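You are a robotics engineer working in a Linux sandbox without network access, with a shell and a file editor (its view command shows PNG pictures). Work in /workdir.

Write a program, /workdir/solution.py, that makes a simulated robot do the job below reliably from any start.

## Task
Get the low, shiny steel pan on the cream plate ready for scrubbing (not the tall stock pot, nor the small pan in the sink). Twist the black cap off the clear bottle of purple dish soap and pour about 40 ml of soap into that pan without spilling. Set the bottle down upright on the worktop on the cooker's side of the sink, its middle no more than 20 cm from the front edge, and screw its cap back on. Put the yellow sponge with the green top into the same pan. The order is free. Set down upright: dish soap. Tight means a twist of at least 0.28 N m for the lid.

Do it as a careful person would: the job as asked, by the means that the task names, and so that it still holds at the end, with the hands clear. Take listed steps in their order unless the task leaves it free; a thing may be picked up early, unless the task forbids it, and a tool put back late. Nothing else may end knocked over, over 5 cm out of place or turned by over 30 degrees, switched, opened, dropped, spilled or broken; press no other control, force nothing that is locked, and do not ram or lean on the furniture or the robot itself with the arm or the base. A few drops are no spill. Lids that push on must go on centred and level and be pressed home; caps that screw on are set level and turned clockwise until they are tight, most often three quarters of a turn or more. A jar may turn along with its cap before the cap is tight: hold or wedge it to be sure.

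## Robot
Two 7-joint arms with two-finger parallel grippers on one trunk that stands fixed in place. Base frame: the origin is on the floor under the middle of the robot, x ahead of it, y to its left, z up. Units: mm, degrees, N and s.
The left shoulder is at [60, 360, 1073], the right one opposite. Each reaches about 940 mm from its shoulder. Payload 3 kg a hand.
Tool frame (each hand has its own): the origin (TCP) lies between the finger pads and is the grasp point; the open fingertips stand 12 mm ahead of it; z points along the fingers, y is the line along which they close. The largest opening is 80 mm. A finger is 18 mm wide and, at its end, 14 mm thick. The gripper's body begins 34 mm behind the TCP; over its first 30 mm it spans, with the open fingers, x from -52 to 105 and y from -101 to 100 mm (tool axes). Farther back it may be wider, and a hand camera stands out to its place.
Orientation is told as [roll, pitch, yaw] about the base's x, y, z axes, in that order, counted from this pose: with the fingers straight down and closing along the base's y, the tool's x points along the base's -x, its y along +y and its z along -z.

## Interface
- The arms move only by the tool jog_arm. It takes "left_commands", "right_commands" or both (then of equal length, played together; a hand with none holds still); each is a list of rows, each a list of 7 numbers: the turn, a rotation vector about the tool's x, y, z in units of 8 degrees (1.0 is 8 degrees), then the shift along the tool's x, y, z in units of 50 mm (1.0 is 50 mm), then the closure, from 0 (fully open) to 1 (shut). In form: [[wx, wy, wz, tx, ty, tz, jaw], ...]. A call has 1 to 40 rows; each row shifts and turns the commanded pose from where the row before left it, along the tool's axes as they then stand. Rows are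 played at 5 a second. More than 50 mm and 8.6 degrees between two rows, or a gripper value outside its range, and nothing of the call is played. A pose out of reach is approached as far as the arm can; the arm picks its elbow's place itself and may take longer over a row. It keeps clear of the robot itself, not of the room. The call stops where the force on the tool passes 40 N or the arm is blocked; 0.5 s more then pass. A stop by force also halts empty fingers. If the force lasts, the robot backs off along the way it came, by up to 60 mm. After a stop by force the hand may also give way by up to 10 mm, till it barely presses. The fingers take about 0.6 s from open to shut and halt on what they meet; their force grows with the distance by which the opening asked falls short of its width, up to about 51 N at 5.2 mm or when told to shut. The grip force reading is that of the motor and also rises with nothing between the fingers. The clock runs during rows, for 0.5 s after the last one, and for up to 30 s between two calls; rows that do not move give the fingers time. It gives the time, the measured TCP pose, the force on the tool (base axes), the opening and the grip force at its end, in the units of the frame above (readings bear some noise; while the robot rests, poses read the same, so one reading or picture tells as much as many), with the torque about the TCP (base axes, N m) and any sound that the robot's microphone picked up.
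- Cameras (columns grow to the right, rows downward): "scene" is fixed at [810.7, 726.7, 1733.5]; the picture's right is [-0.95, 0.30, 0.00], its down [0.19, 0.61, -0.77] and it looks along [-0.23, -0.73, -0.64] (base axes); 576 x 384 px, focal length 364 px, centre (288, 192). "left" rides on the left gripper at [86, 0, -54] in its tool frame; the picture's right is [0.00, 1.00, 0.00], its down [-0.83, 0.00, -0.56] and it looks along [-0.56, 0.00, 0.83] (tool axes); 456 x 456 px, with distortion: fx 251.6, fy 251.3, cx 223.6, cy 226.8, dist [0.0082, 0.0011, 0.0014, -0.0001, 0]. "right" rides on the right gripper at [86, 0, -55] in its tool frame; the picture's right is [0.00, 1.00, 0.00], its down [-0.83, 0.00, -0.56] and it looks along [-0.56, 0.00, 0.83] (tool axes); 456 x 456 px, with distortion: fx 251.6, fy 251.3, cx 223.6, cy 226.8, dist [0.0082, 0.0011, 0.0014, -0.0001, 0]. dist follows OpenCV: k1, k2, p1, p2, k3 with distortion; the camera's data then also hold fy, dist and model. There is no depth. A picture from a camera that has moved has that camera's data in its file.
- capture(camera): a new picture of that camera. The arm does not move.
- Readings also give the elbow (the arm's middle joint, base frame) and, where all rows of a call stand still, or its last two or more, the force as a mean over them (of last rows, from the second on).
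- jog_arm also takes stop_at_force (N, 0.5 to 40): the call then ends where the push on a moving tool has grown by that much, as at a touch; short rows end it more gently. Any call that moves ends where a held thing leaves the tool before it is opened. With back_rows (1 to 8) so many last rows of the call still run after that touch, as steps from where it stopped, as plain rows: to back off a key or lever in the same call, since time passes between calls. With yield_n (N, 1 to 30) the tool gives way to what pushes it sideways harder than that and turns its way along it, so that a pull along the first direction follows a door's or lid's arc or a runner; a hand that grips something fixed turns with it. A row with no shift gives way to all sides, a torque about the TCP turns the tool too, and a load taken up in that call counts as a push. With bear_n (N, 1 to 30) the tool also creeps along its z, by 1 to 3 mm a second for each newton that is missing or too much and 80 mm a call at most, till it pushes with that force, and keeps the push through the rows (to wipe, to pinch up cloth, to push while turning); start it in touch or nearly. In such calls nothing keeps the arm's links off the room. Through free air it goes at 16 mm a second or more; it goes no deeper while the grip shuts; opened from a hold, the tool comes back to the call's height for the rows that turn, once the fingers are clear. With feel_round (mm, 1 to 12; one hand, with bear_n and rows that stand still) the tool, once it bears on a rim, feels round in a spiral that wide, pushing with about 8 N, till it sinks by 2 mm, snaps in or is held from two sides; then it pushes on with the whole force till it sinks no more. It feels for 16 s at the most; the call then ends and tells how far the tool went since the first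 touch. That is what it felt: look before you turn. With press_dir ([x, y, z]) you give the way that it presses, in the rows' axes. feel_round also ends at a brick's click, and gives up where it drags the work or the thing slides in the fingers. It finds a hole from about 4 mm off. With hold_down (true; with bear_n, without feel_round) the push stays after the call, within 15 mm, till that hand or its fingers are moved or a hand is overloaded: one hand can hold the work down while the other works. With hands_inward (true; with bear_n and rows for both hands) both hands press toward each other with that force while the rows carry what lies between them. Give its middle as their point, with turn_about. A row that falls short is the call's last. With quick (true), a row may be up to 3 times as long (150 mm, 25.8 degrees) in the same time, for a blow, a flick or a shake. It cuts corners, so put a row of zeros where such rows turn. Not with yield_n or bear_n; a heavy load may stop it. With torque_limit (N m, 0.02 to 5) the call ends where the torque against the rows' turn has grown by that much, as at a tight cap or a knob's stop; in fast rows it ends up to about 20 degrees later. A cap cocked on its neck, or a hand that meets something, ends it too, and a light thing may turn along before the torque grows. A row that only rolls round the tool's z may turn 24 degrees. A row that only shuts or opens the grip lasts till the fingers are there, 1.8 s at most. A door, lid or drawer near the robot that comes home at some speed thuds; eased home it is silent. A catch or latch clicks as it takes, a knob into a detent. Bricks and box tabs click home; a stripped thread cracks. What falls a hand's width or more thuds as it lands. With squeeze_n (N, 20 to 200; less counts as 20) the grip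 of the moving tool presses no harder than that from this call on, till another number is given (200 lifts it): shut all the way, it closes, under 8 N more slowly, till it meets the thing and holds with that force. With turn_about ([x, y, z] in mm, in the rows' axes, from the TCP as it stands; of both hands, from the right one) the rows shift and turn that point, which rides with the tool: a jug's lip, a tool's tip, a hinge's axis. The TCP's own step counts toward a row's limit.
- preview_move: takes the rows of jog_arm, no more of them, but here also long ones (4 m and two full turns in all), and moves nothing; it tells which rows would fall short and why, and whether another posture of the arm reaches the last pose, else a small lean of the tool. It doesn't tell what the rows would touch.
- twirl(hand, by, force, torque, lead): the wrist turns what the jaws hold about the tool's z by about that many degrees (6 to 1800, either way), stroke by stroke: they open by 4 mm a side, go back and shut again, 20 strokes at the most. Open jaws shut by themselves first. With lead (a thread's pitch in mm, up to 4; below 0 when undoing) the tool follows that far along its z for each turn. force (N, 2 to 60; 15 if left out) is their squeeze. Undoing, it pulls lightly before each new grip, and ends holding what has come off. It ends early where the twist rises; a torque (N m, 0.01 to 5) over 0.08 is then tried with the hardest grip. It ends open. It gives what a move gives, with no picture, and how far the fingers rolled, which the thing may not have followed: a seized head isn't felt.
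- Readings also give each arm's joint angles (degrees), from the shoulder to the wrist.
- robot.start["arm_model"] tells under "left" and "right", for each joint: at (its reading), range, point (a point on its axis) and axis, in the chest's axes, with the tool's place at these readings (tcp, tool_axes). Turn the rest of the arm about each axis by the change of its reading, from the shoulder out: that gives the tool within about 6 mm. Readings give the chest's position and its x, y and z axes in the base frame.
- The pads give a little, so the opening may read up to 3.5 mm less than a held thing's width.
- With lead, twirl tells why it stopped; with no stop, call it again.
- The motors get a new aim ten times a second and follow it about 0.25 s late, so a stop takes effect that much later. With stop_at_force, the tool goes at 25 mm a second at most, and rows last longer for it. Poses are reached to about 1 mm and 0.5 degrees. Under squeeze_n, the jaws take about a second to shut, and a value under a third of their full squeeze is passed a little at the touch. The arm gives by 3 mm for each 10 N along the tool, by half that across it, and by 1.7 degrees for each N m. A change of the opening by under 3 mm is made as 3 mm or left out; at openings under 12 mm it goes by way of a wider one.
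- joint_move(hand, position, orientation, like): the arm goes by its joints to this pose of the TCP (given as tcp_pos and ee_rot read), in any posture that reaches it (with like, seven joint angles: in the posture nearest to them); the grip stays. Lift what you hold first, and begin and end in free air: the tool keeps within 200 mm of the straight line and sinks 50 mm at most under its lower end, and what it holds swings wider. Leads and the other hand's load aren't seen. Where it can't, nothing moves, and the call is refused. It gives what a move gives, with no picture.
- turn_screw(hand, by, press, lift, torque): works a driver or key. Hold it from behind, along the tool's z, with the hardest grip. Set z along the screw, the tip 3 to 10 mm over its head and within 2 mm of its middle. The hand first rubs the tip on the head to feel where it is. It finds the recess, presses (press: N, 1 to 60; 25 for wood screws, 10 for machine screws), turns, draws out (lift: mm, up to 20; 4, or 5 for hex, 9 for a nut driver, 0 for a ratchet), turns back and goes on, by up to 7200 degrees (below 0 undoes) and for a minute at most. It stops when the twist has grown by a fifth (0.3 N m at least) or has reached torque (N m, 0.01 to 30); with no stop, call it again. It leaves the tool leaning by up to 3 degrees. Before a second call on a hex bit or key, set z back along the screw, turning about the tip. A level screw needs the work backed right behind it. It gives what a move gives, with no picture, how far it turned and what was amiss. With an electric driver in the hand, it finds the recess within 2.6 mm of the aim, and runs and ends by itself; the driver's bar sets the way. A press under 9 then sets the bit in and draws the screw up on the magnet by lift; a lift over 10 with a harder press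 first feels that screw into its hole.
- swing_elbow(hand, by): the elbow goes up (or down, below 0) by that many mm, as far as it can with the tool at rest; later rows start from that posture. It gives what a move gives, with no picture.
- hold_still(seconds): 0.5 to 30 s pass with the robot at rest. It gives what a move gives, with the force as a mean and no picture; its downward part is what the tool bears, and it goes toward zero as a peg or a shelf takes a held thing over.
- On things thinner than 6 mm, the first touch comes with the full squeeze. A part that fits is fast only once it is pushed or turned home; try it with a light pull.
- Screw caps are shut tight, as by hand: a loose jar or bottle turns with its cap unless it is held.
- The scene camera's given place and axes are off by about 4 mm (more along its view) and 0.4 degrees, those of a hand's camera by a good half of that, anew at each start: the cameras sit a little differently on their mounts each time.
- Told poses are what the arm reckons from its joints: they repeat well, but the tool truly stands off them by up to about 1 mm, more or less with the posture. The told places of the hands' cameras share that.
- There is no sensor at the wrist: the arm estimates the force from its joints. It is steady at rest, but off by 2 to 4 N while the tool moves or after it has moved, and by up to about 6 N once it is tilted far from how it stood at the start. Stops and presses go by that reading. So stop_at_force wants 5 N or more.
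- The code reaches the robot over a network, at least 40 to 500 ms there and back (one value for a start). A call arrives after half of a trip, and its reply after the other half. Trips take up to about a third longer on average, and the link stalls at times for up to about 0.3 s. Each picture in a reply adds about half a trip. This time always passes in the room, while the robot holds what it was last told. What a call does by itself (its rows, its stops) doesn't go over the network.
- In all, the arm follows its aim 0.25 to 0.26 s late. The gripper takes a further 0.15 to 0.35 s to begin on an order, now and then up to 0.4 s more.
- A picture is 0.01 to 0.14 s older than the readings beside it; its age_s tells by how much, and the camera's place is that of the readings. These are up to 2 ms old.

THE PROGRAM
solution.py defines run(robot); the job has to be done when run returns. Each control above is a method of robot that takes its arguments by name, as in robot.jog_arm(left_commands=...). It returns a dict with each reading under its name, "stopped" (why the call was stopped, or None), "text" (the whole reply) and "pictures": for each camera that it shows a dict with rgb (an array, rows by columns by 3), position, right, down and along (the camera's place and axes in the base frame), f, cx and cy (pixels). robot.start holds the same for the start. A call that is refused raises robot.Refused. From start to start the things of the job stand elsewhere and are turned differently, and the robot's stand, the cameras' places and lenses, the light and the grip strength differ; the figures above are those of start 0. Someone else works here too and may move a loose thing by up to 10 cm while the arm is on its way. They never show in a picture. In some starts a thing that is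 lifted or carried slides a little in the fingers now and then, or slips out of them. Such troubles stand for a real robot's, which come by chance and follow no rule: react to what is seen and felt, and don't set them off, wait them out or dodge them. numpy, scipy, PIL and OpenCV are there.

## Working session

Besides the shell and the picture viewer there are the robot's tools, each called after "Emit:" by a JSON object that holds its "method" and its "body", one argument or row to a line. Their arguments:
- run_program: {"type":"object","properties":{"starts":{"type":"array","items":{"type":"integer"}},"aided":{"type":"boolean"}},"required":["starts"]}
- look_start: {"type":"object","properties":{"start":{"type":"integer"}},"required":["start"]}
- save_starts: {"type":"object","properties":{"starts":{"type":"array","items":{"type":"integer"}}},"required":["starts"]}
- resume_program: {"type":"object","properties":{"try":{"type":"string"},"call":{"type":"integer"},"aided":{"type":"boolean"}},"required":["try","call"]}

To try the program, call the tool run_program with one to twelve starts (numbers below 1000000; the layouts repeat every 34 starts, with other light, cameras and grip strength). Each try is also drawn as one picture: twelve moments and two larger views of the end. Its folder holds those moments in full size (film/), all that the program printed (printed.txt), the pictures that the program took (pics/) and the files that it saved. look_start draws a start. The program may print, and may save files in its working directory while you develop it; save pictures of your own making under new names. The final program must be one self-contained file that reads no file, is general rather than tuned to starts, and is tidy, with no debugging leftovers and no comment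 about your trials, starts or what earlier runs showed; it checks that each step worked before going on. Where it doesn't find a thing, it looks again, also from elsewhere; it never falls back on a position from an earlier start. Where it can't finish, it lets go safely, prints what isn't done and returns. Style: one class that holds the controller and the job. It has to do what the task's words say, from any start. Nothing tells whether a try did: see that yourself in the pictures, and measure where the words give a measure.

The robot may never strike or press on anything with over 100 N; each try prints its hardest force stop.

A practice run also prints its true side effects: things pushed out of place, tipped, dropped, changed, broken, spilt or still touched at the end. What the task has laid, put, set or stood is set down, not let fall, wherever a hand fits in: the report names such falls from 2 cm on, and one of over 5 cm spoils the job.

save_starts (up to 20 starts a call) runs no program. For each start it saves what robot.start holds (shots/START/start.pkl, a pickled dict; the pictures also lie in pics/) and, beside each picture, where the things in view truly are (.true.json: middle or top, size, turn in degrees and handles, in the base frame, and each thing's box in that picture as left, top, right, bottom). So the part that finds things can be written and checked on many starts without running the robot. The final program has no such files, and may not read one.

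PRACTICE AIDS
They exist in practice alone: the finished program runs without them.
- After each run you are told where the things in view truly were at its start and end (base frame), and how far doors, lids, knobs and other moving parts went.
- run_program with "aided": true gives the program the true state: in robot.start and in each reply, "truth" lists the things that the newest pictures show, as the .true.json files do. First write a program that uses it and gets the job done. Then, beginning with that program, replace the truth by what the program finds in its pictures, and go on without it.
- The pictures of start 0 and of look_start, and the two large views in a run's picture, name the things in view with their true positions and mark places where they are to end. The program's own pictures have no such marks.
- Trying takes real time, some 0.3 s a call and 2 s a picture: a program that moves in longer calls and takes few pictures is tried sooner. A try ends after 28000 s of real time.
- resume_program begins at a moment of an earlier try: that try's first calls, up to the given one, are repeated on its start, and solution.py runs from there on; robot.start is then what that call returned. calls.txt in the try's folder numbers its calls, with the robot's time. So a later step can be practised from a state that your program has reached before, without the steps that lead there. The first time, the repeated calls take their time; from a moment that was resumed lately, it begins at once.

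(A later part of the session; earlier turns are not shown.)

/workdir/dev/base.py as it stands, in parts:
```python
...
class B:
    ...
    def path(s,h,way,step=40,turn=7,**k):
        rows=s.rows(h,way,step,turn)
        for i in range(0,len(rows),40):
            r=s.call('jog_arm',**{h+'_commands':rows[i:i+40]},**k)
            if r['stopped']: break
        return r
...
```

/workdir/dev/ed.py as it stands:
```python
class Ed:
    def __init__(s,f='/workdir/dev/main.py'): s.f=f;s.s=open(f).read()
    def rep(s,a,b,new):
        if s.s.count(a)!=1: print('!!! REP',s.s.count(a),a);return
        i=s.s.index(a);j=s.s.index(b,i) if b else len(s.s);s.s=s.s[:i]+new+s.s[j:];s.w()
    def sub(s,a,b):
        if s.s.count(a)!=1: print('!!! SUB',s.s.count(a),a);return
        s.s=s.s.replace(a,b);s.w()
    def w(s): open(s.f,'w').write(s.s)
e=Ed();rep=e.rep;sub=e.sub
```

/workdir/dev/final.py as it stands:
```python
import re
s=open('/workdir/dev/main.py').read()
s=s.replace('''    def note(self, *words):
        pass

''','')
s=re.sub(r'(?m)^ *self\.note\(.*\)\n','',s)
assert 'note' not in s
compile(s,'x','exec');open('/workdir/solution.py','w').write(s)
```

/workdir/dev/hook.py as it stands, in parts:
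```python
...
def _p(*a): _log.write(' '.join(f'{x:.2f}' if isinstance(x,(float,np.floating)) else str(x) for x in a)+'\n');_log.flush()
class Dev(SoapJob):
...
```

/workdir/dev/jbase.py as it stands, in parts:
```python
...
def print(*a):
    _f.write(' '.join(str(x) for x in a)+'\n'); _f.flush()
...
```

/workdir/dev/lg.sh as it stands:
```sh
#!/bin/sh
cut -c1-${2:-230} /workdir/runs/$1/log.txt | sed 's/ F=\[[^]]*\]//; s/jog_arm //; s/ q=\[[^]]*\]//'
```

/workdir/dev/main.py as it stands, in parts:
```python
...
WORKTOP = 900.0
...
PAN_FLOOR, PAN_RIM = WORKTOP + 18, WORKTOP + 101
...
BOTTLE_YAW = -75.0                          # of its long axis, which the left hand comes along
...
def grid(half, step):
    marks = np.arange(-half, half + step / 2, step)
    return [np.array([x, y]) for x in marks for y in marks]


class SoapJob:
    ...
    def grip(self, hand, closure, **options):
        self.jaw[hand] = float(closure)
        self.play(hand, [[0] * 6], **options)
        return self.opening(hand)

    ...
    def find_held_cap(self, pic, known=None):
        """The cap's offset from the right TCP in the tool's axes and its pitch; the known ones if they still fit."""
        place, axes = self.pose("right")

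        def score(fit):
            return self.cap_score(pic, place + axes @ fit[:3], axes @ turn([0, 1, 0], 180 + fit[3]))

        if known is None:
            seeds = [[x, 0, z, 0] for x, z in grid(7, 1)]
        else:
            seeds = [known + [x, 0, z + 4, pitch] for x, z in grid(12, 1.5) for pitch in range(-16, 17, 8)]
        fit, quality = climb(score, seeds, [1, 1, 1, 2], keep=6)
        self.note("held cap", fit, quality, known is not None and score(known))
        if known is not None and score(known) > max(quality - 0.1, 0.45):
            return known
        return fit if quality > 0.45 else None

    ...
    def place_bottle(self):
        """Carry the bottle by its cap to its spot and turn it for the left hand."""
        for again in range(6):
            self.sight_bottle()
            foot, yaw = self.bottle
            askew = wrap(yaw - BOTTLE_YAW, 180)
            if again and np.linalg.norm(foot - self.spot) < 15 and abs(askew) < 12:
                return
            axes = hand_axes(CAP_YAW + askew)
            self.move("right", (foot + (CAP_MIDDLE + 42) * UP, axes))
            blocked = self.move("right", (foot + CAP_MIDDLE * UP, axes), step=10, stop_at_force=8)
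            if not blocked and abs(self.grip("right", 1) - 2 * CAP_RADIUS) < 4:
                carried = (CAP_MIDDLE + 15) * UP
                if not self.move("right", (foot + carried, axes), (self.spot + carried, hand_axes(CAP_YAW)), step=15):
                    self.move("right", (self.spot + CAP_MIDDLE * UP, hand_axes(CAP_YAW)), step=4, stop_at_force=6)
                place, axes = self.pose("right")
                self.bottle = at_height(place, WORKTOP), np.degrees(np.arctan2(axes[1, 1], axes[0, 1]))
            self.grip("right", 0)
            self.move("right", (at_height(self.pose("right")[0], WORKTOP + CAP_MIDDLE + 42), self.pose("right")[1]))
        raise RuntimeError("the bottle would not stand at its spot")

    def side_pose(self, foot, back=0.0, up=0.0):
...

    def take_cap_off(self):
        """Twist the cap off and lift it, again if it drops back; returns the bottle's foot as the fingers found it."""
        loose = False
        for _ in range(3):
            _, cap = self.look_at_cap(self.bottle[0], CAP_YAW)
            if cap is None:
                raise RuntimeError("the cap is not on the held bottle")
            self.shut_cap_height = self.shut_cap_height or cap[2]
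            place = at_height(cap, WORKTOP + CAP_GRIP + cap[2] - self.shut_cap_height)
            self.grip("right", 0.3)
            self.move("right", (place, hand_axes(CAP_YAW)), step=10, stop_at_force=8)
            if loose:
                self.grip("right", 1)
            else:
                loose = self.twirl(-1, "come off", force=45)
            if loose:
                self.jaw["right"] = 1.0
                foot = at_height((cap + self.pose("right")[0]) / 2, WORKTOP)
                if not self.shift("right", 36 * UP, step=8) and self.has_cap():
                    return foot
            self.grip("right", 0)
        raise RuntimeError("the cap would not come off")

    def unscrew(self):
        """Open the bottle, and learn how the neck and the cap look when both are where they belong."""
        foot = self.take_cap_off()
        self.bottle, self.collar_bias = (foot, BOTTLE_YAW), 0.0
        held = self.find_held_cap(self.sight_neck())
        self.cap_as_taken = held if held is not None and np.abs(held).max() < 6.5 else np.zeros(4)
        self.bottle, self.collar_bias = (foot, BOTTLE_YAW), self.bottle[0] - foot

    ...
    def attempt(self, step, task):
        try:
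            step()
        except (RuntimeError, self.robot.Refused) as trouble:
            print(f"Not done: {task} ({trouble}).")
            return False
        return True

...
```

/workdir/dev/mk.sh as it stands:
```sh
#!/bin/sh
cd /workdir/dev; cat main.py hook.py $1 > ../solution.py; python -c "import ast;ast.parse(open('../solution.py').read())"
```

```bash
cd /workdir && sh dev/lg.sh 048_start72457 260 | sed -n '/^\[30\]/,/^\[75\]/p' | grep -v "sponge\|steel pan"
```

```text
[30] look_at_cap capture right #7
          truth dish soap bottle [626.0, -181.0, 1052.0] -78.00 0
          truth lid [627.0, -181.0, 1190.0] -78.00 0
       cap [ 627.99 -181.43 1189.37] 0.63
[31] take_cap_off r t=56.7 p=[626.7, -181.3, 1231.0] r=[-0.1, -0.2, 14.7] o=56.1  
[32] take_cap_off r t=59.1 p=[627.4, -181.8, 1191.1] r=[-0.1, -0.1, 15.2] o=56.1  
[33] take_cap_off twirl r t=91.2 p=[626.6, -181.5, 1199.9] r=[-0.7, -0.1, -154.2] o=33.2 !! it has come off its thread and is still held 
       ['fingers rolled: -371.0', 'strokes: 4']
          truth dish soap bottle [626.0, -181.0, 1052.0] -77.00 0
          truth lid [626.0, -181.0, 1199.0] -65.00 0
[34] take_cap_off r t=93.0 p=[626.3, -181.2, 1235.5] r=[-0.7, -0.1, -154.2] o=32.5  
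[35] sight_neck r t=98.9 p=[626.4, -181.3, 1261.9] r=[0.0, -0.3, 15.3] o=32.5  
[36] sight_neck capture right #8
          truth lid [627.0, -181.0, 1243.0] 103.00 1
       collar [ 624.1  -182.51] 0.74
       held cap [ 6.36 -0.54  9.4  -4.36] 0.63 False
[37] sight_neck r t=101.1 p=[627.4, -181.7, 1262.1] r=[-0.1, 0.4, 14.9] o=32.5  
[38] sight_neck capture right #9
          truth lid [627.0, -182.0, 1242.0] 103.00 1
       collar [ 623.81 -182.52] 0.76
       held cap [ 0.09 -1.45 19.06  1.7 ] 0.78 0.06
[39] sight_neck r t=103.6 p=[627.1, -181.1, 1259.5] r=[0.1, -0.2, 14.8] o=32.5  
[40] sight_neck capture right #10
          truth lid [627.0, -181.0, 1241.0] 103.00 1
       collar [ 623.72 -182.86] 0.76
       held cap [ 0.92 -1.58 17.37  1.56] 0.79 0.03
[41] seat_cap r t=106.1 p=[627.7, -181.7, 1249.2] r=[0.0, -0.3, 14.9] o=32.5  
[42] seat_cap r t=108.1 p=[628.0, -181.7, 1238.7] r=[0.2, 0.0, 15.3] o=32.5 !! stopped in row 6 (right hand): the force on the tool changed by as much as was asked; the commanded pose now lies on the row's lin
          truth lid [628.0, -182.0, 1220.0] 103.00 0
[43] seat_cap r t=112.3 p=[626.9, -181.6, 1211.4] r=[0.2, 0.0, 15.3] o=32.5 !! stopped in row 2 (right hand): it sank and bears again, or is held from two sides; the commanded pose is now the measured one 
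          truth lid [627.0, -181.0, 1193.0] 103.00 0
[44] seat_cap r t=113.7 p=[627.0, -181.4, 1211.4] r=[0.1, 0.0, 15.3] o=32.5 !! stopped in row 3 (right hand): the force on the tool changed by as much as was asked; the commanded pose now lies on the row's li
       proud [-0.81  0.17  3.03]
[45] seat_cap r t=115.1 p=[626.9, -181.5, 1211.5] r=[0.1, 0.0, 15.3] o=51.5  
[46] seat_cap r t=116.8 p=[626.5, -182.5, 1195.1] r=[0.1, 0.1, 14.8] o=51.5  
[47] secure_cap r t=118.2 p=[626.5, -182.5, 1195.2] r=[0.1, 0.1, 14.8] o=79.7  
[48] look_at_cap r t=119.4 p=[627.4, -181.6, 1230.6] r=[0.1, 0.1, 14.8] o=79.7  
[49] look_at_cap capture right #11
       cap [ 627.41 -182.34 1193.05] 0.74
[50] take_cap_off r t=121.6 p=[627.2, -181.7, 1230.7] r=[-0.2, -0.3, 14.8] o=55.5  
[51] take_cap_off r t=123.8 p=[627.5, -181.8, 1194.6] r=[0.0, 0.0, 15.2] o=55.5  
[52] take_cap_off twirl r t=138.5 p=[627.8, -182.8, 1195.3] r=[0.0, -0.2, 38.6] o=50.5 !! it turns too hard, or the strokes slip, at about 1.24 N m 
       ['fingers rolled: -22.0', 'strokes: 2', 'strokes slip, at about 1.24 N m']
          truth dish soap bottle [628.0, -186.0, 1052.0] -68.00 0
          truth lid [628.0, -185.0, 1193.0] 114.00 0
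[53] take_cap_off r t=139.9 p=[627.8, -182.8, 1195.3] r=[0.0, -0.2, 38.6] o=80.0  
[54] look_at_cap r t=141.4 p=[627.4, -181.8, 1230.5] r=[-0.3, -0.1, 14.8] o=80.0  
[55] look_at_cap capture right #12
       cap [ 628.73 -186.23 1192.92] 0.74
[56] take_cap_off r t=143.5 p=[627.4, -181.8, 1230.4] r=[-0.3, -0.1, 15.0] o=56.1  
[57] take_cap_off r t=145.7 p=[627.7, -186.1, 1194.7] r=[0.0, 0.3, 15.0] o=56.1  
[58] take_cap_off twirl r t=159.3 p=[627.9, -186.2, 1195.1] r=[0.0, 0.4, 20.1] o=49.9 !! it turns too hard, or the strokes slip, at about 1.23 N m 
       ['fingers rolled: -6.0', 'strokes: 2', 'strokes slip, at about 1.23 N m']
          truth dish soap bottle [628.0, -186.0, 1051.0] -67.00 0
          truth lid [628.0, -186.0, 1193.0] 112.00 0
[59] take_cap_off r t=160.7 p=[627.9, -186.2, 1195.1] r=[0.0, 0.4, 20.1] o=80.0  
[60] look_at_cap r t=161.9 p=[627.3, -182.2, 1230.6] r=[0.3, -0.2, 14.9] o=80.0  
[61] look_at_cap capture right #13
          truth dish soap bottle [628.0, -186.0, 1052.0] -67.00 0
       cap [ 628.79 -187.43 1192.88] 0.75
[62] take_cap_off r t=164.2 p=[627.5, -181.7, 1231.3] r=[0.3, -0.1, 15.0] o=55.8  
[63] take_cap_off r t=166.4 p=[628.5, -188.1, 1194.1] r=[0.0, 0.2, 15.0] o=55.8  
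[64] take_cap_off twirl r t=180.2 p=[628.1, -187.1, 1194.7] r=[0.1, -0.2, 24.0] o=50.8 !! it turns too hard, or the strokes slip, at about 1.04 N m 
       ['fingers rolled: -7.0', 'strokes: 2', 'strokes slip, at about 1.04 N m']
          truth dish soap bottle [628.0, -186.0, 1052.0] -68.00 0
[65] take_cap_off r t=181.5 p=[628.1, -187.1, 1194.7] r=[0.1, -0.2, 24.0] o=80.0  
[66] sight_neck r t=182.8 p=[627.3, -181.5, 1260.2] r=[0.0, 0.0, 14.8] o=80.0  
[67] sight_neck capture right #14
       collar [ 603.36 -157.23] 0.03
[68] sight_neck r t=184.9 p=[648.2, -202.7, 1261.3] r=[0.0, 0.1, 14.8] o=80.0  
[69] sight_neck capture right #15
          truth lid [628.0, -187.0, 1193.0] 112.00 0
       collar [ 664.16 -220.63] 0.03
[70] sight_neck r t=187.0 p=[620.1, -157.4, 1261.0] r=[0.0, 0.0, 15.2] o=80.0  
[71] sight_neck capture right #16
       collar [ 625.68 -187.9 ] 0.13
[72] sight_neck r t=189.0 p=[622.8, -224.5, 1262.0] r=[0.1, -0.2, 15.3] o=80.0  
[73] sight_neck capture right #17
       collar [ 625.77 -188.78] 0.22
[74] leave_bottle l t=191.2 p=[622.3, -166.1, 1047.6] r=[149.3, -89.8, 135.7] o=79.7  
[75] leave_bottle l t=193.8 p=[591.2, -50.1, 1167.3] r=[150.2, -90.0, 134.9] o=79.7  
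```

```bash
cd /workdir && sh dev/lg.sh 048_start86991 230 | sed -n '/^\[30\]/,/^\[62\]/p' | grep -v "sponge\|steel pan"; echo; sh dev/lg.sh 048_start33692 230 | sed -n '/^\[30\]/,/^\[42\]/p' | grep -v "sponge\|steel pan"
```

```text
[30] look_at_cap capture right #7
          truth dish soap bottle [540.0, -135.0, 1052.0] -76.00 0
          truth lid [540.0, -135.0, 1190.0] -76.00 0
       cap [ 541.11 -135.02 1189.72] 0.65
[31] take_cap_off r t=53.8 p=[540.5, -134.8, 1231.1] r=[0.1, -0.1, 15.2] o=55.8  
[32] take_cap_off r t=56.1 p=[541.6, -135.7, 1190.9] r=[0.0, 0.5, 14.7] o=55.8  
[33] take_cap_off twirl r t=88.0 p=[540.6, -134.6, 1199.7] r=[0.0, 0.4, -144.8] o=32.9 !! it has come off its thread and is still held 
       ['fingers rolled: -381.0', 'strokes: 4']
          truth dish soap bottle [540.0, -135.0, 1052.0] -75.00 0
          truth lid [540.0, -135.0, 1198.0] -53.00 0
[34] take_cap_off r t=89.7 p=[540.7, -134.0, 1235.4] r=[-0.1, 0.4, -144.8] o=32.9  
[35] sight_neck r t=95.8 p=[540.6, -134.6, 1259.5] r=[0.1, 0.0, 15.6] o=32.9  
[36] sight_neck capture right #8
          truth lid [540.0, -135.0, 1259.0] 107.00 1
       collar [ 538.43 -136.01] 0.74
       held cap [ 2.72 -0.14 -1.41  0.8 ] 0.70 False
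[37] sight_neck r t=97.6 p=[540.4, -134.9, 1261.9] r=[0.1, -0.1, 15.0] o=32.9  
[38] sight_neck capture right #9
          truth lid [540.0, -135.0, 1260.0] 107.00 1
       collar [ 538.12 -135.83] 0.73
       held cap [ 2.48  0.35 -0.87  1.05] 0.70 0.53
[39] dose r t=100.7 p=[557.9, -295.4, 1239.3] r=[0.0, 0.3, 29.5] o=32.9  
[40] pour l t=102.8 p=[535.9, -119.1, 1091.7] r=[102.3, -90.0, -177.5] o=54.6  
[41] pour l t=103.7 p=[535.4, -119.6, 1092.3] r=[86.2, -90.0, -161.4] o=54.6  
[42] pour l t=105.7 p=[535.6, -119.8, 1083.0] r=[-176.4, -89.8, 101.7] o=54.6 !! stopped in row 7 (left hand): the force on the tool changed by as much as was asked;
          truth dish soap bottle [539.0, -132.0, 1052.0] -73.00 0
          truth lid [558.0, -295.0, 1238.0] 121.00 1
[43] dose l t=107.0 p=[535.5, -119.8, 1083.0] r=[179.6, -89.8, 105.7] o=71.6  
[44] sight_neck r t=108.6 p=[538.8, -135.3, 1260.7] r=[-0.1, 0.3, 15.1] o=32.9  
[45] sight_neck capture right #10
          truth dish soap bottle [539.0, -132.0, 1051.0] -73.00 0
          truth lid [539.0, -135.0, 1259.0] 107.00 1
       collar [ 536.78 -132.73] 0.73
[46] measure_level r t=113.6 p=[515.0, -280.9, 1017.6] r=[-0.2, -45.4, 74.9] o=32.9  
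[47] measure_level capture right #11
          truth lid [515.0, -280.0, 1017.0] 166.00 46
       level [-0.89 -2.41 49.93] 0.60
[48] measure_level r t=117.4 p=[559.1, -294.3, 1239.3] r=[0.0, -0.1, 30.0] o=32.9  
[49] clasp l t=119.4 p=[535.2, -115.9, 1047.3] r=[166.6, -89.9, 118.3] o=71.6  
[50] clasp l t=121.2 p=[535.1, -115.6, 1047.6] r=[-0.6, -90.0, -74.5] o=58.6  
       PUDDLE 0.00
       GONE 0.53
[51] sight_neck r t=122.9 p=[539.1, -131.5, 1261.0] r=[0.1, 0.3, 15.4] o=32.9  
[52] sight_neck capture right #12
          truth dish soap bottle [540.0, -132.0, 1052.0] -73.00 0
          truth lid [539.0, -131.0, 1258.0] 107.00 1
       collar [ 537.35 -133.52] 0.75
       held cap [2.78 0.26 0.26 0.7 ] 0.69 0.31
[53] dose r t=125.8 p=[558.2, -295.5, 1238.7] r=[-0.5, 0.2, 29.7] o=32.9  
[54] pour l t=127.3 p=[535.6, -116.7, 1092.3] r=[62.7, -90.0, -137.8] o=58.6  
[55] watch_pan l t=129.5 p=[539.3, 38.8, 1097.9] r=[84.8, -90.0, -160.0] o=58.6  
[56] watch_pan r t=134.6 p=[765.5, -63.9, 1122.0] r=[36.0, 45.5, -69.1] o=32.9  
[57] watch_pan capture right #13
          truth dish soap bottle [544.0, 22.0, 1102.0] -73.00 0
          truth lid [766.0, -62.0, 1121.0] -5.00 55
       pan 796.00 88.00 0.44
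[58] dip l t=138.7 p=[638.7, 66.4, 1075.1] r=[-90.0, -5.7, 14.9] o=58.6  
[59] dip capture right #14
          truth dish soap bottle [647.0, 50.0, 1075.0] -75.00 84
       dip 1.00 0.32 0.00
       pan 796.00 88.00 0.38
[60] dip l t=140.7 p=[638.9, 66.3, 1074.8] r=[-90.0, -5.5, 14.9] o=58.6  
[62] dip capture right #15

[30] look_at_cap capture right #7
          truth dish soap bottle [584.0, -183.0, 1052.0] -73.00 0
          truth lid [584.0, -183.0, 1190.0] -73.00 0
       cap [ 584.32 -183.57 1189.52] 0.61
[31] take_cap_off r t=52.2 p=[583.8, -184.2, 1230.8] r=[0.0, 0.0, 14.7] o=55.8  
[32] take_cap_off r t=54.5 p=[584.8, -183.2, 1191.8] r=[0.0, 0.0, 15.2] o=55.8  
[33] take_cap_off twirl r t=87.2 p=[583.2, -183.2, 1201.1] r=[0.0, 0.0, -154.2] o=32.9 !! it has come off its thread and is still held 
       ['fingers rolled: -371.0', 'strokes: 4']
          truth lid [583.0, -183.0, 1199.0] -61.00 1
[34] take_cap_off r t=88.8 p=[583.0, -183.6, 1237.0] r=[0.0, 0.0, -154.2] o=32.9  
[35] sight_neck r t=94.7 p=[583.1, -183.2, 1260.9] r=[-0.2, 0.0, 15.6] o=32.9  
[36] sight_neck capture right #8
          truth lid [583.0, -183.0, 1258.0] 109.00 1
       collar [ 580.73 -184.66] 0.77
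       held cap [2.08 0.   0.7  2.5 ] 0.72 False
[37] sight_neck r t=96.5 p=[584.1, -183.5, 1260.9] r=[0.3, 0.0, 14.6] o=32.9  
[38] sight_neck capture right #9
          truth lid [584.0, -183.0, 1258.0] 108.00 1
       collar [ 580.99 -184.71] 0.78
       held cap [1.66 0.17 1.05 2.53] 0.71 0.69
[39] dose r t=99.4 p=[605.0, -343.1, 1239.3] r=[-0.1, 0.2, 30.2] o=32.6  
[40] pour l t=100.8 p=[580.1, -168.1, 1092.8] r=[-36.5, -89.9, -38.5] o=59.0  
[41] watch_pan l t=103.0 p=[584.9, -11.9, 1097.2] r=[-43.1, -90.0, -32.0] o=59.0  
[42] watch_pan r t=108.2 p=[811.7, -114.6, 1120.9] r=[35.9, 45.2, -69.6] o=32.6  
```

```bash
cd /workdir && python - <<'E'
import sys; sys.path.insert(0,'dev')
from ed import *
sub('''    def take_cap_off(self):
        """Twist the cap off and lift it, again if it drops back; returns the bottle's foot as the fingers found it."""
        loose = False
''','''    def take_cap_off(self, loose):
        """Twist the cap loose and lift it, again if it drops back; returns the foot as the fingers found it."""
''')
sub('''    def unscrew(self):
''','''    def unscrew(self, loose=False):
''')
sub("foot = self.take_cap_off()","foot = self.take_cap_off(loose)")
sub('''            self.grip("right", 0)
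            self.unscrew()

''','''            self.grip("right", 0)
            self.unscrew(loose=True)

''')
sub("seeds = [[x, 0, z, 0] for x, z in grid(7, 1)]","seeds = [[x, 0, z, 0] for x in range(-7, 8) for z in range(-7, 26)]")
sub("seeds = [known + [x, 0, z + 4, pitch] for x, z in grid(12, 1.5) for pitch in range(-16, 17, 8)]",
    "seeds = [known + [x, 0, z + 7, pitch] for x, z in grid(15, 1.5) for pitch in range(-16, 17, 8)]")
E
sh dev/mk.sh
```

```text
(no output)
```

Emit:
{"method": "run_program", "body": {
  "starts": [72457],
  "aided": true
}}

```text
start 72457: the program ran to its end; ended at 495 s after 212 calls; force stops 0; side effects: none; picture: runs/049_start72457/film.png
truly, at the start (base frame, mm): dish soap bottle middle [661.0, -173.0, 1051.0], turned -101.0 degrees; steel pan middle [895.0, 37.0, 956.0], turned -90.0 degrees; sink bench top [660.0, 80.0, 900.0], turned -90.0 degrees; sponge middle [601.0, 45.0, 916.0]; lid middle [661.0, -173.0, 1189.0], turned -101.0 degrees
truly, at the end (base frame, mm): dish soap bottle middle [626.0, -182.0, 1051.0], turned -74.0 degrees; steel pan middle [895.0, 37.0, 956.0], turned -90.0 degrees; sink bench top [660.0, 80.0, 900.0], turned -90.0 degrees; sponge middle [884.0, 43.0, 931.0]; lid middle [626.0, -182.0, 1190.0], turned -163.0 degrees; spoon middle [725.0, -10.0, 904.0], turned -70.0 degrees; stock pot middle [910.0, 328.0, 1047.0], turned -46.0 degrees; dinner plate middle [893.0, 34.0, 912.0], turned -90.0 degrees; dinner plate middle [895.0, 302.0, 919.0], turned -90.0 degrees; dinner plate middle [895.0, 302.0, 912.0], turned -90.0 degrees
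truly, parts that move: cold tap turns from 0 (shut) to 90 (open) degrees: 0 at the start, 0 to 0 on the way, 0 at the end; tap spout turns from -70 (shut) to 70 (open) degrees: 22 at the start, 22 to 22 on the way, 22 at the end; sink window lock turns from 0 (shut) to 90 (open) degrees: 0 at the start, 0 to 0 on the way, 0 at the end
Poured 38 ml.
t 494.4 calls 212 pics 50
```

```bash
cd /workdir && sh dev/lg.sh 049_start72457 150 | sed -n '/^\[33\]/,$p' | grep -v "truth sponge\|steel pan\|dip l\|dip capture\|  pan \|measure_level\|capture" | grep -n "take_cap\|seat_cap\|secure\|held cap\|proud\|PUDDLE\|GONE\|screw\|pour l\|clasp\|shut\|dip " | cut -c1-150 | head -120
```

```text
1:[33] take_cap_off twirl r t=89.7 p=[627.1, -187.1, 1200.4] r=[-0.5, -0.1, -154.3] o=32.9 !!
4:[34] take_cap_off r t=91.5 p=[626.8, -186.8, 1237.0] r=[-0.5, -0.1, -154.3] o=32.9  
8:       held cap [ 2.72 -0.72 -1.51  2.09] 0.73 False
12:       held cap [ 2.78 -0.62 -1.24  2.25] 0.73 0.67
14:[40] pour l t=104.3 p=[623.2, -171.6, 1091.4] r=[-27.2, -90.0, -47.6] o=57.7  
20:[45] pour l t=119.8 p=[622.7, -167.1, 1092.0] r=[80.8, -90.0, -155.7] o=56.1  
21:[46] pour l t=124.0 p=[623.3, -166.9, 1052.2] r=[162.2, -89.6, 122.9] o=56.1 !! sto
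32:[53] clasp l t=137.5 p=[622.9, -167.2, 1047.8] r=[-9.2, -90.0, -65.5] o=71.9  
33:[54] clasp l t=139.3 p=[623.0, -167.1, 1047.6] r=[34.2, -90.0, -108.9] o=59.2  
34:       PUDDLE 0.00
35:       GONE -0.93
39:       held cap [ 2.2   0.06 -1.1   2.26] 0.72 0.58
41:[58] pour l t=146.0 p=[622.8, -167.0, 1091.8] r=[89.4, -89.6, -164.7] o=59.2  
47:       dip 1.00 0.00 0.00
49:       dip 1.50 0.01 0.01
51:       dip 2.00 1.67 1.67
53:       dip 2.50 2.29 2.29
55:       dip 2.80 4.96 4.96
57:       dip 3.10 10.70 4.95
59:       dip 3.40 16.44 11.63
60:[82] pour l t=186.7 p=[738.8, 16.5, 1077.5] r=[-90.1, -9.7, 15.0] o=57.4  
61:[84] pour l t=192.6 p=[737.6, 15.6, 1097.6] r=[-74.5, -89.8, -0.6] o=57.4  
63:[86] pour l t=200.5 p=[623.5, -168.5, 1091.7] r=[55.7, -90.0, -130.7] o=57.0  
64:[87] pour l t=204.9 p=[623.2, -166.7, 1048.4] r=[162.7, -89.5, 122.2] o=57.0 !! sto
74:[94] clasp l t=218.1 p=[624.8, -168.3, 1047.8] r=[32.3, -89.8, -107.4] o=72.2  
75:[95] clasp l t=219.9 p=[624.6, -168.5, 1047.5] r=[11.1, -89.9, -85.7] o=59.2  
76:       PUDDLE 16.44
77:       GONE 12.25
81:       held cap [ 2.32  0.55 -0.51  2.08] 0.73 0.30
83:[99] pour l t=226.6 p=[624.6, -168.5, 1091.8] r=[-158.7, -89.8, 83.6] o=59.2  
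89:       dip 3.40 13.93 10.89
91:       dip 3.70 19.67 10.88
93:       dip 4.00 25.41 16.13
95:       dip 4.30 31.16 18.93
97:       dip 4.60 36.90 21.29
99:       dip 4.90 42.64 23.94
100:[120] pour l t=262.5 p=[736.0, 16.2, 1077.8] r=[-89.8, -9.8, 15.3] o=59.2  
101:[122] pour l t=268.4 p=[736.2, 16.8, 1097.3] r=[-79.6, -89.6, 4.4] o=59.2  
103:[124] pour l t=276.4 p=[622.4, -168.1, 1091.7] r=[-90.7, -90.0, 15.4] o=59.2  
104:[125] pour l t=280.5 p=[622.9, -167.9, 1047.6] r=[130.3, -90.0, 155.0] o=59.2  
112:[132] clasp l t=294.5 p=[622.7, -168.2, 1042.5] r=[128.6, -90.0, 156.7] o=72.2  
113:[133] clasp l t=296.4 p=[622.8, -168.2, 1042.5] r=[-143.3, -90.0, 68.5] o=59.2  
114:       PUDDLE 42.64
115:       GONE 31.02
119:       held cap [ 1.93 -0.62 -1.07  2.26] 0.74 0.70
121:[137] pour l t=304.0 p=[623.2, -167.8, 1092.0] r=[-27.4, -90.0, -47.4] o=59.2  
128:       dip 4.90 35.67 23.02
129:[143] pour l t=317.4 p=[736.7, 16.9, 1078.1] r=[-90.3, -9.9, 15.3] o=57.4  
130:[145] pour l t=323.4 p=[736.3, 15.6, 1098.1] r=[-93.7, -90.0, 18.7] o=57.4  
132:[147] pour l t=331.5 p=[621.7, -168.0, 1090.3] r=[-47.2, -90.0, -27.9] o=57.4  
133:[148] pour l t=335.7 p=[623.2, -167.4, 1044.6] r=[-103.6, -90.0, 28.5] o=57.4  
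142:[155] clasp l t=349.7 p=[623.7, -167.2, 1047.6] r=[-102.6, -90.0, 27.5] o=72.5  
143:[156] clasp l t=351.7 p=[623.6, -167.3, 1047.8] r=[-124.3, -90.0, 49.2] o=59.2  
144:       PUDDLE 35.67
145:       GONE 31.34
150:       held cap [ 1.55 -0.6  -0.97  2.12] 0.73 0.65
152:[160] pour l t=358.4 p=[623.6, -167.2, 1091.8] r=[-53.6, -90.0, -21.4] o=59.2  
159:       dip 4.90 33.07 23.00
160:       dip 5.20 38.81 29.69
161:[169] pour l t=377.0 p=[738.6, 16.4, 1077.7] r=[-90.0, -9.9, 14.7] o=57.7  
162:[171] pour l t=382.9 p=[738.2, 16.5, 1097.6] r=[-90.8, -89.3, 15.9] o=57.0  
164:[173] pour l t=392.1 p=[622.7, -167.2, 1091.0] r=[11.4, -90.0, -86.2] o=54.9  
165:[174] pour l t=396.2 p=[622.5, -167.6, 1053.2] r=[171.7, -89.7, 113.4] o=54.9 !! st
175:[181] clasp l t=409.4 p=[622.3, -167.1, 1047.9] r=[93.7, -89.7, -169.1] o=71.9  
176:[182] clasp l t=411.3 p=[622.2, -166.9, 1047.8] r=[106.8, -89.7, 177.8] o=59.2  
177:       PUDDLE 38.81
178:       GONE 37.58
182:       held cap [ 1.73 -0.59 -1.05  2.07] 0.72 0.66
183:[185] seat_cap r t=415.5 p=[625.9, -182.1, 1232.4] r=[-0.1, -0.2, 15.2] o=32.9  
184:[186] seat_cap r t=419.2 p=[626.5, -182.4, 1194.4] r=[-0.1, -0.1, 14.7] o=32.9 !! stopped in row 15
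187:       proud [ 0.34 -0.26  3.4 ]
188:[187] screw_on twirl r t=447.1 p=[626.2, -181.8, 1190.9] r=[-0.2, 0.2, -15.1] o=51.1 !! the twist at the w
191:[188] screw_on r t=448.5 p=[626.2, -181.8, 1190.9] r=[-0.2, 0.2, -15.1] o=80.0  
192:[189] screw_on r t=449.8 p=[626.2, -181.8, 1232.8] r=[-0.3, 0.2, -15.0] o=80.0  
195:       shut 1189.67
```

```bash
cd /workdir && sh dev/lg.sh 048_start72457 200 | sed -n '1,/^\[30\]/p' | grep "mount\|level \|edges\|  pan \|  sponge\|clasp" ; cat dev/x4.py | head -30
```

```text
       pan 892.00 38.00 0.38
       edges 532.00 0.09 -268.00 0.09
       sponge [(5.331943206787109, (595.3076782226562, 43.53845977783203), 123.69006729125977), (18.857762756347658, (598.0769653320312, 45.38462829589844), 123.6900634765625)]
       mount [ 662.39 -173.9    -0.17   -0.34   -0.83] [ 0.   -0.   -0.39 -0.    0.    0.39]
[18] measure_level r t=34.6 p=[601.8, -332.2, 1018.7] r=[-0.3, -45.1, 75.4] o=80.0  
[19] measure_level capture right #5
       level [ 0.36 -2.   54.74] 0.63
[20] measure_level r t=38.6 p=[647.6, -343.5, 1238.5] r=[-0.4, 0.1, 29.6] o=80.0  
[27] clasp l t=51.6 p=[622.2, -166.1, 1047.4] r=[-88.6, -90.0, 13.6] o=80.0  
[28] clasp l t=53.5 p=[622.1, -166.1, 1047.7] r=[142.2, -90.0, 142.9] o=59.5  
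class Dev2(Dev):
    def survey(s):
        Dev.survey(s)
        k=int(s.robot.start['left_tcp_pos'][0]*10)%4
        a=[np.array(v,float) for v in([-70,-70,0],[0,100,0],[70,70,0],[90,-40,0])]
        s.bottle=(s.bottle[0]+a[k],s.bottle[1]+30)
        s.sponge=(s.sponge[0]+[a[0],-a[2]*[1,-1,1]*[1,.3,1],a[3],a[0]*[1,0,0]][k],s.sponge[1]+40)
        s.pan=s.pan+[a[0]*[1,-1,1],a[0],-a[1]*.6,a[1]*.6][k];s.off=[a[0],a[0]*[1,0,0],-a[1],a[0]*[.5,1,1]][k]
        print('offsets',k)
    def lay_sponge(s):
        s.pan=s.pan+s.off;Dev.lay_sponge(s)
def run(robot):
    job=Dev2(robot)
    try: job.work()
    except Exception as e:
        _p(_tb.format_exc());print('FAILED',repr(e)[:300])
class Dev3(Dev2):
    dropped=False
    def carry_sponge(s):
        if not s.dropped:
            s.dropped=True
            p=s.spot+[15,330,150]
            s.move('left',(at_height(s.pose('left')[0],1080),s.pose('left')[1]),(p,hand_axes(-90,45,180)))
            s.grip('left',0);s.jaw['left']=.47
            s.call('hold_still',seconds=1)
        return Dev2.carry_sponge(s)
Dev2_=Dev2
def run(robot):
    job=Dev3(robot)
    try: job.work()
```

```bash
cd /workdir && cat > dev/x7.py <<'E'
def run(robot):
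    s=Dev(robot)
    s.pan=np.array([892,38,PAN_FLOOR]);s.spot=np.array([627,-183,WORKTOP]);s.sponge=(np.array([595.3,43.5,932]),123.7)
    s.mount_error['right']=np.array([-.17,-.34,-.83]);s.calibrated=True;s.full_level=54.74;s.shut_cap_height=1189.37;s.grip_opening=59.5
    s.jaw={'left':1.,'right':1.}
    s.bottle=(np.array([627.3,-181.5,900]),BOTTLE_YAW)
    real=s.take_cap_off
    s.take_cap_off=lambda loose:s.bottle[0]
    s.unscrew()
    s.take_cap_off=real
    try:
        s.attempt(s.dose,'dose');s.attempt(s.screw_on,'screw');s.attempt(s.let_go,'let go')
    except Exception as e:
        _p(_tb.format_exc());print('FAILED',repr(e)[:300])
E
sh dev/mk.sh x7.py
```

```text
(no output)
```

Emit:
{"method": "resume_program", "body": {
  "try": "048_start72457",
  "call": 35,
  "aided": true
}}

```text
start 72457: the program ran to its end; ended at 278 s after 89 calls; force stops 0; side effects: none; picture: runs/050_start72457/film.png
truly, at the start (base frame, mm): dish soap bottle middle [661.0, -173.0, 1051.0], turned -101.0 degrees; steel pan middle [895.0, 37.0, 956.0], turned -90.0 degrees; sink bench top [660.0, 80.0, 900.0], turned -90.0 degrees; sponge middle [601.0, 45.0, 916.0]; lid middle [661.0, -173.0, 1189.0], turned -101.0 degrees
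truly, at the end (base frame, mm): dish soap bottle middle [626.0, -183.0, 1051.0], turned -78.0 degrees; steel pan middle [895.0, 37.0, 956.0], turned -90.0 degrees; sink bench top [660.0, 80.0, 900.0], turned -90.0 degrees; sponge middle [601.0, 45.0, 916.0]; lid middle [626.0, -183.0, 1190.0], turned -168.0 degrees; spoon middle [725.0, -10.0, 904.0], turned -70.0 degrees; spoon middle [828.0, -150.0, 904.0], turned -28.0 degrees; dinner plate middle [893.0, 34.0, 912.0], turned -90.0 degrees
truly, parts that move: cold tap turns from 0 (shut) to 90 (open) degrees: 0 at the start, 0 to 0 on the way, 0 at the end; tap spout turns from -70 (shut) to 70 (open) degrees: 22 at the start, 22 to 22 on the way, 22 at the end; sink window lock turns from 0 (shut) to 90 (open) degrees: 0 at the start, 0 to 0 on the way, 0 at the end
Poured 42 ml.
```

```bash
cd /workdir && sh dev/lg.sh 050_start72457 170 | grep -v "truth sponge\|steel pan\|dip l\|dip capture\|  pan \|measure_level\|capture" | sed -n '1,42p'; sh dev/lg.sh 050_start72457 170 | grep "held cap\|proud\|GONE\|twirl" | tail -8
```

```text
[1] sight_neck r t=99.9 p=[627.3, -181.5, 1262.2] r=[-0.1, 0.4, 14.9] o=32.5  
          truth dish soap bottle [626.0, -181.0, 1052.0] -77.00 0
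          truth lid [627.0, -182.0, 1243.0] 103.00 1
       collar [ 623.88 -182.31] 0.76
       held cap [ 0.08 -1.46 18.16  1.7 ] 0.79 False
[3] sight_neck r t=102.0 p=[627.4, -181.7, 1259.7] r=[0.0, -0.3, 14.9] o=32.5  
          truth lid [628.0, -182.0, 1241.0] 103.00 1
       collar [ 624.11 -182.45] 0.74
       held cap [ 0.15 -1.5  17.7   1.67] 0.79 0.02
[5] sight_neck r t=104.4 p=[627.4, -182.1, 1261.4] r=[0.3, 0.1, 14.9] o=32.5  
          truth lid [627.0, -182.0, 1243.0] 103.00 0
       collar [ 623.83 -182.38] 0.75
       held cap [ 0.28 -1.15 17.62  1.69] 0.79 -0.03
[7] seat_cap r t=106.8 p=[627.7, -180.7, 1249.2] r=[-0.4, 0.0, 15.4] o=32.5  
[8] seat_cap r t=110.7 p=[627.0, -180.8, 1211.5] r=[0.0, -0.3, 15.0] o=32.5 !! stopped in row 15 (right hand): the fo
          truth dish soap bottle [627.0, -181.0, 1052.0] -77.00 0
          truth lid [627.0, -181.0, 1193.0] 102.00 0
       proud [-0.51  0.7   2.88]
[9] seat_cap r t=112.1 p=[627.2, -180.8, 1211.5] r=[0.3, 0.1, 15.0] o=51.5  
[10] seat_cap r t=113.8 p=[627.4, -181.6, 1194.5] r=[0.0, -0.3, 15.0] o=51.5  
[11] secure_cap r t=115.2 p=[627.4, -181.6, 1194.6] r=[0.0, -0.3, 15.0] o=79.7  
[12] look_at_cap r t=116.3 p=[627.6, -181.7, 1231.3] r=[-0.1, 0.4, 15.0] o=79.7  
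       cap [ 627.29 -181.81 1193.31] 0.74
[14] take_cap_off r t=118.5 p=[627.7, -181.7, 1231.1] r=[-0.1, 0.4, 15.0] o=55.5  
[15] take_cap_off r t=120.8 p=[627.5, -181.8, 1195.2] r=[0.0, -0.2, 15.0] o=55.5  
[16] take_cap_off r t=122.8 p=[627.4, -181.5, 1195.4] r=[0.0, -0.3, 15.0] o=32.9  
[17] take_cap_off r t=124.6 p=[627.5, -181.9, 1231.8] r=[0.0, -0.3, 15.0] o=32.9  
[18] sight_neck r t=125.5 p=[626.9, -181.5, 1260.2] r=[-0.1, 0.4, 15.0] o=32.9  
          truth dish soap bottle [627.0, -180.0, 1052.0] -77.00 0
          truth lid [626.0, -181.0, 1258.0] 102.00 1
       collar [ 624.9  -182.76] 0.76
       held cap [ 0.52 -1.55  1.09  1.62] 0.75 False
[20] sight_neck r t=127.6 p=[627.9, -182.0, 1261.1] r=[0.0, -0.4, 15.0] o=32.9  
          truth dish soap bottle [627.0, -181.0, 1052.0] -77.00 0
          truth lid [627.0, -182.0, 1259.0] 102.00 0
       collar [ 624.83 -182.69] 0.75
       held cap [ 0.95 -1.66  0.91  1.49] 0.75 0.74
[22] dose r t=130.8 p=[646.2, -342.1, 1239.2] r=[0.1, 0.2, 29.6] o=32.9  
[23] pour l t=132.4 p=[623.8, -166.7, 1091.5] r=[50.5, -90.0, -125.4] o=59.2  
[24] watch_pan l t=134.7 p=[637.8, -9.6, 1098.2] r=[101.1, -90.0, -176.1] o=59.2  
[25] watch_pan r t=139.9 p=[863.1, -111.9, 1120.6] r=[35.7, 45.2, -69.3] o=32.9  
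          truth dish soap bottle [642.0, -25.0, 1102.0] -77.00 1
       held cap [ 0.28 -1.15 17.62  1.69] 0.79 -0.03
       proud [-0.51  0.7   2.88]
       held cap [ 0.52 -1.55  1.09  1.62] 0.75 False
       held cap [ 0.95 -1.66  0.91  1.49] 0.75 0.74
       GONE 43.07
       held cap [ 0.48 -1.48  1.4   1.77] 0.75 0.71
       proud [0.06 0.62 4.5 ]
[80] screw_on twirl r t=264.8 p=[626.0, -184.0, 1192.3] r=[-0.2, -0.2, -13.6] o=50.5 !! the twist at the wrist rose to the to
```

```bash
cd /workdir && python dev/final.py && cp solution.py dev/final_v3.py && cp dev/main.py dev/main_v3.py && diff dev/final_v2.py solution.py; awk 'length>120' solution.py; python -m pyflakes solution.py 2>&1 | head; python -c "
import random
random.seed(5)
L=list(range(34));random.shuffle(L)
out=[]
for i,l in enumerate(L):
    s=100000+i*3217
    s+= (l-s)%34
    out.append(s)
print(out[:12]); print(out[12:23]); print(out[23:])"
```

```text
34a35
> CAP_SUNK = 8.0                              # a cap that has slid further in the fingers is poorly held
373c374
<             seeds = [[x, 0, z, 0] for x, z in grid(7, 1)]
---
>             seeds = [[x, 0, z, 0] for x in range(-7, 8) for z in range(-7, 26)]
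375c376
<             seeds = [known + [x, 0, z + 4, pitch] for x, z in grid(12, 1.5) for pitch in range(-16, 17, 8)]
---
>             seeds = [known + [x, 0, z + 7, pitch] for x, z in grid(15, 1.5) for pitch in range(-16, 17, 8)]
546,548c547,548
<     def take_cap_off(self):
<         """Twist the cap off and lift it, again if it drops back; returns the bottle's foot as the fingers found it."""
<         loose = False
---
>     def take_cap_off(self, loose):
>         """Twist the cap loose and lift it, again if it drops back; returns the foot as the fingers found it."""
569c569
<     def unscrew(self):
---
>     def unscrew(self, loose=False):
571c571
<         foot = self.take_cap_off()
---
>         foot = self.take_cap_off(loose)
618a619,627
>     def secure_cap(self):
>         """Put a cap that has slid toward the fingertips back on the neck, and take it afresh."""
>         for _ in range(3):
>             if self.cap_slide(self.sight_neck())[2] < CAP_SUNK:
>                 return
>             self.seat_cap()
>             self.grip("right", 0)
>             self.unscrew(loose=True)
> 
730a740
>             self.secure_cap()
python3.13: No module named pyflakes
[100003, 103232, 106441, 109663, 112874, 116105, 119305, 122527, 125742, 128981, 132194, 135392]
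[138624, 141832, 145042, 148274, 151500, 154689, 157913, 161138, 164349, 167567, 170793]
[174015, 177213, 180435, 183654, 186871, 190084, 193304, 196512, 199751, 202968, 206192]
```

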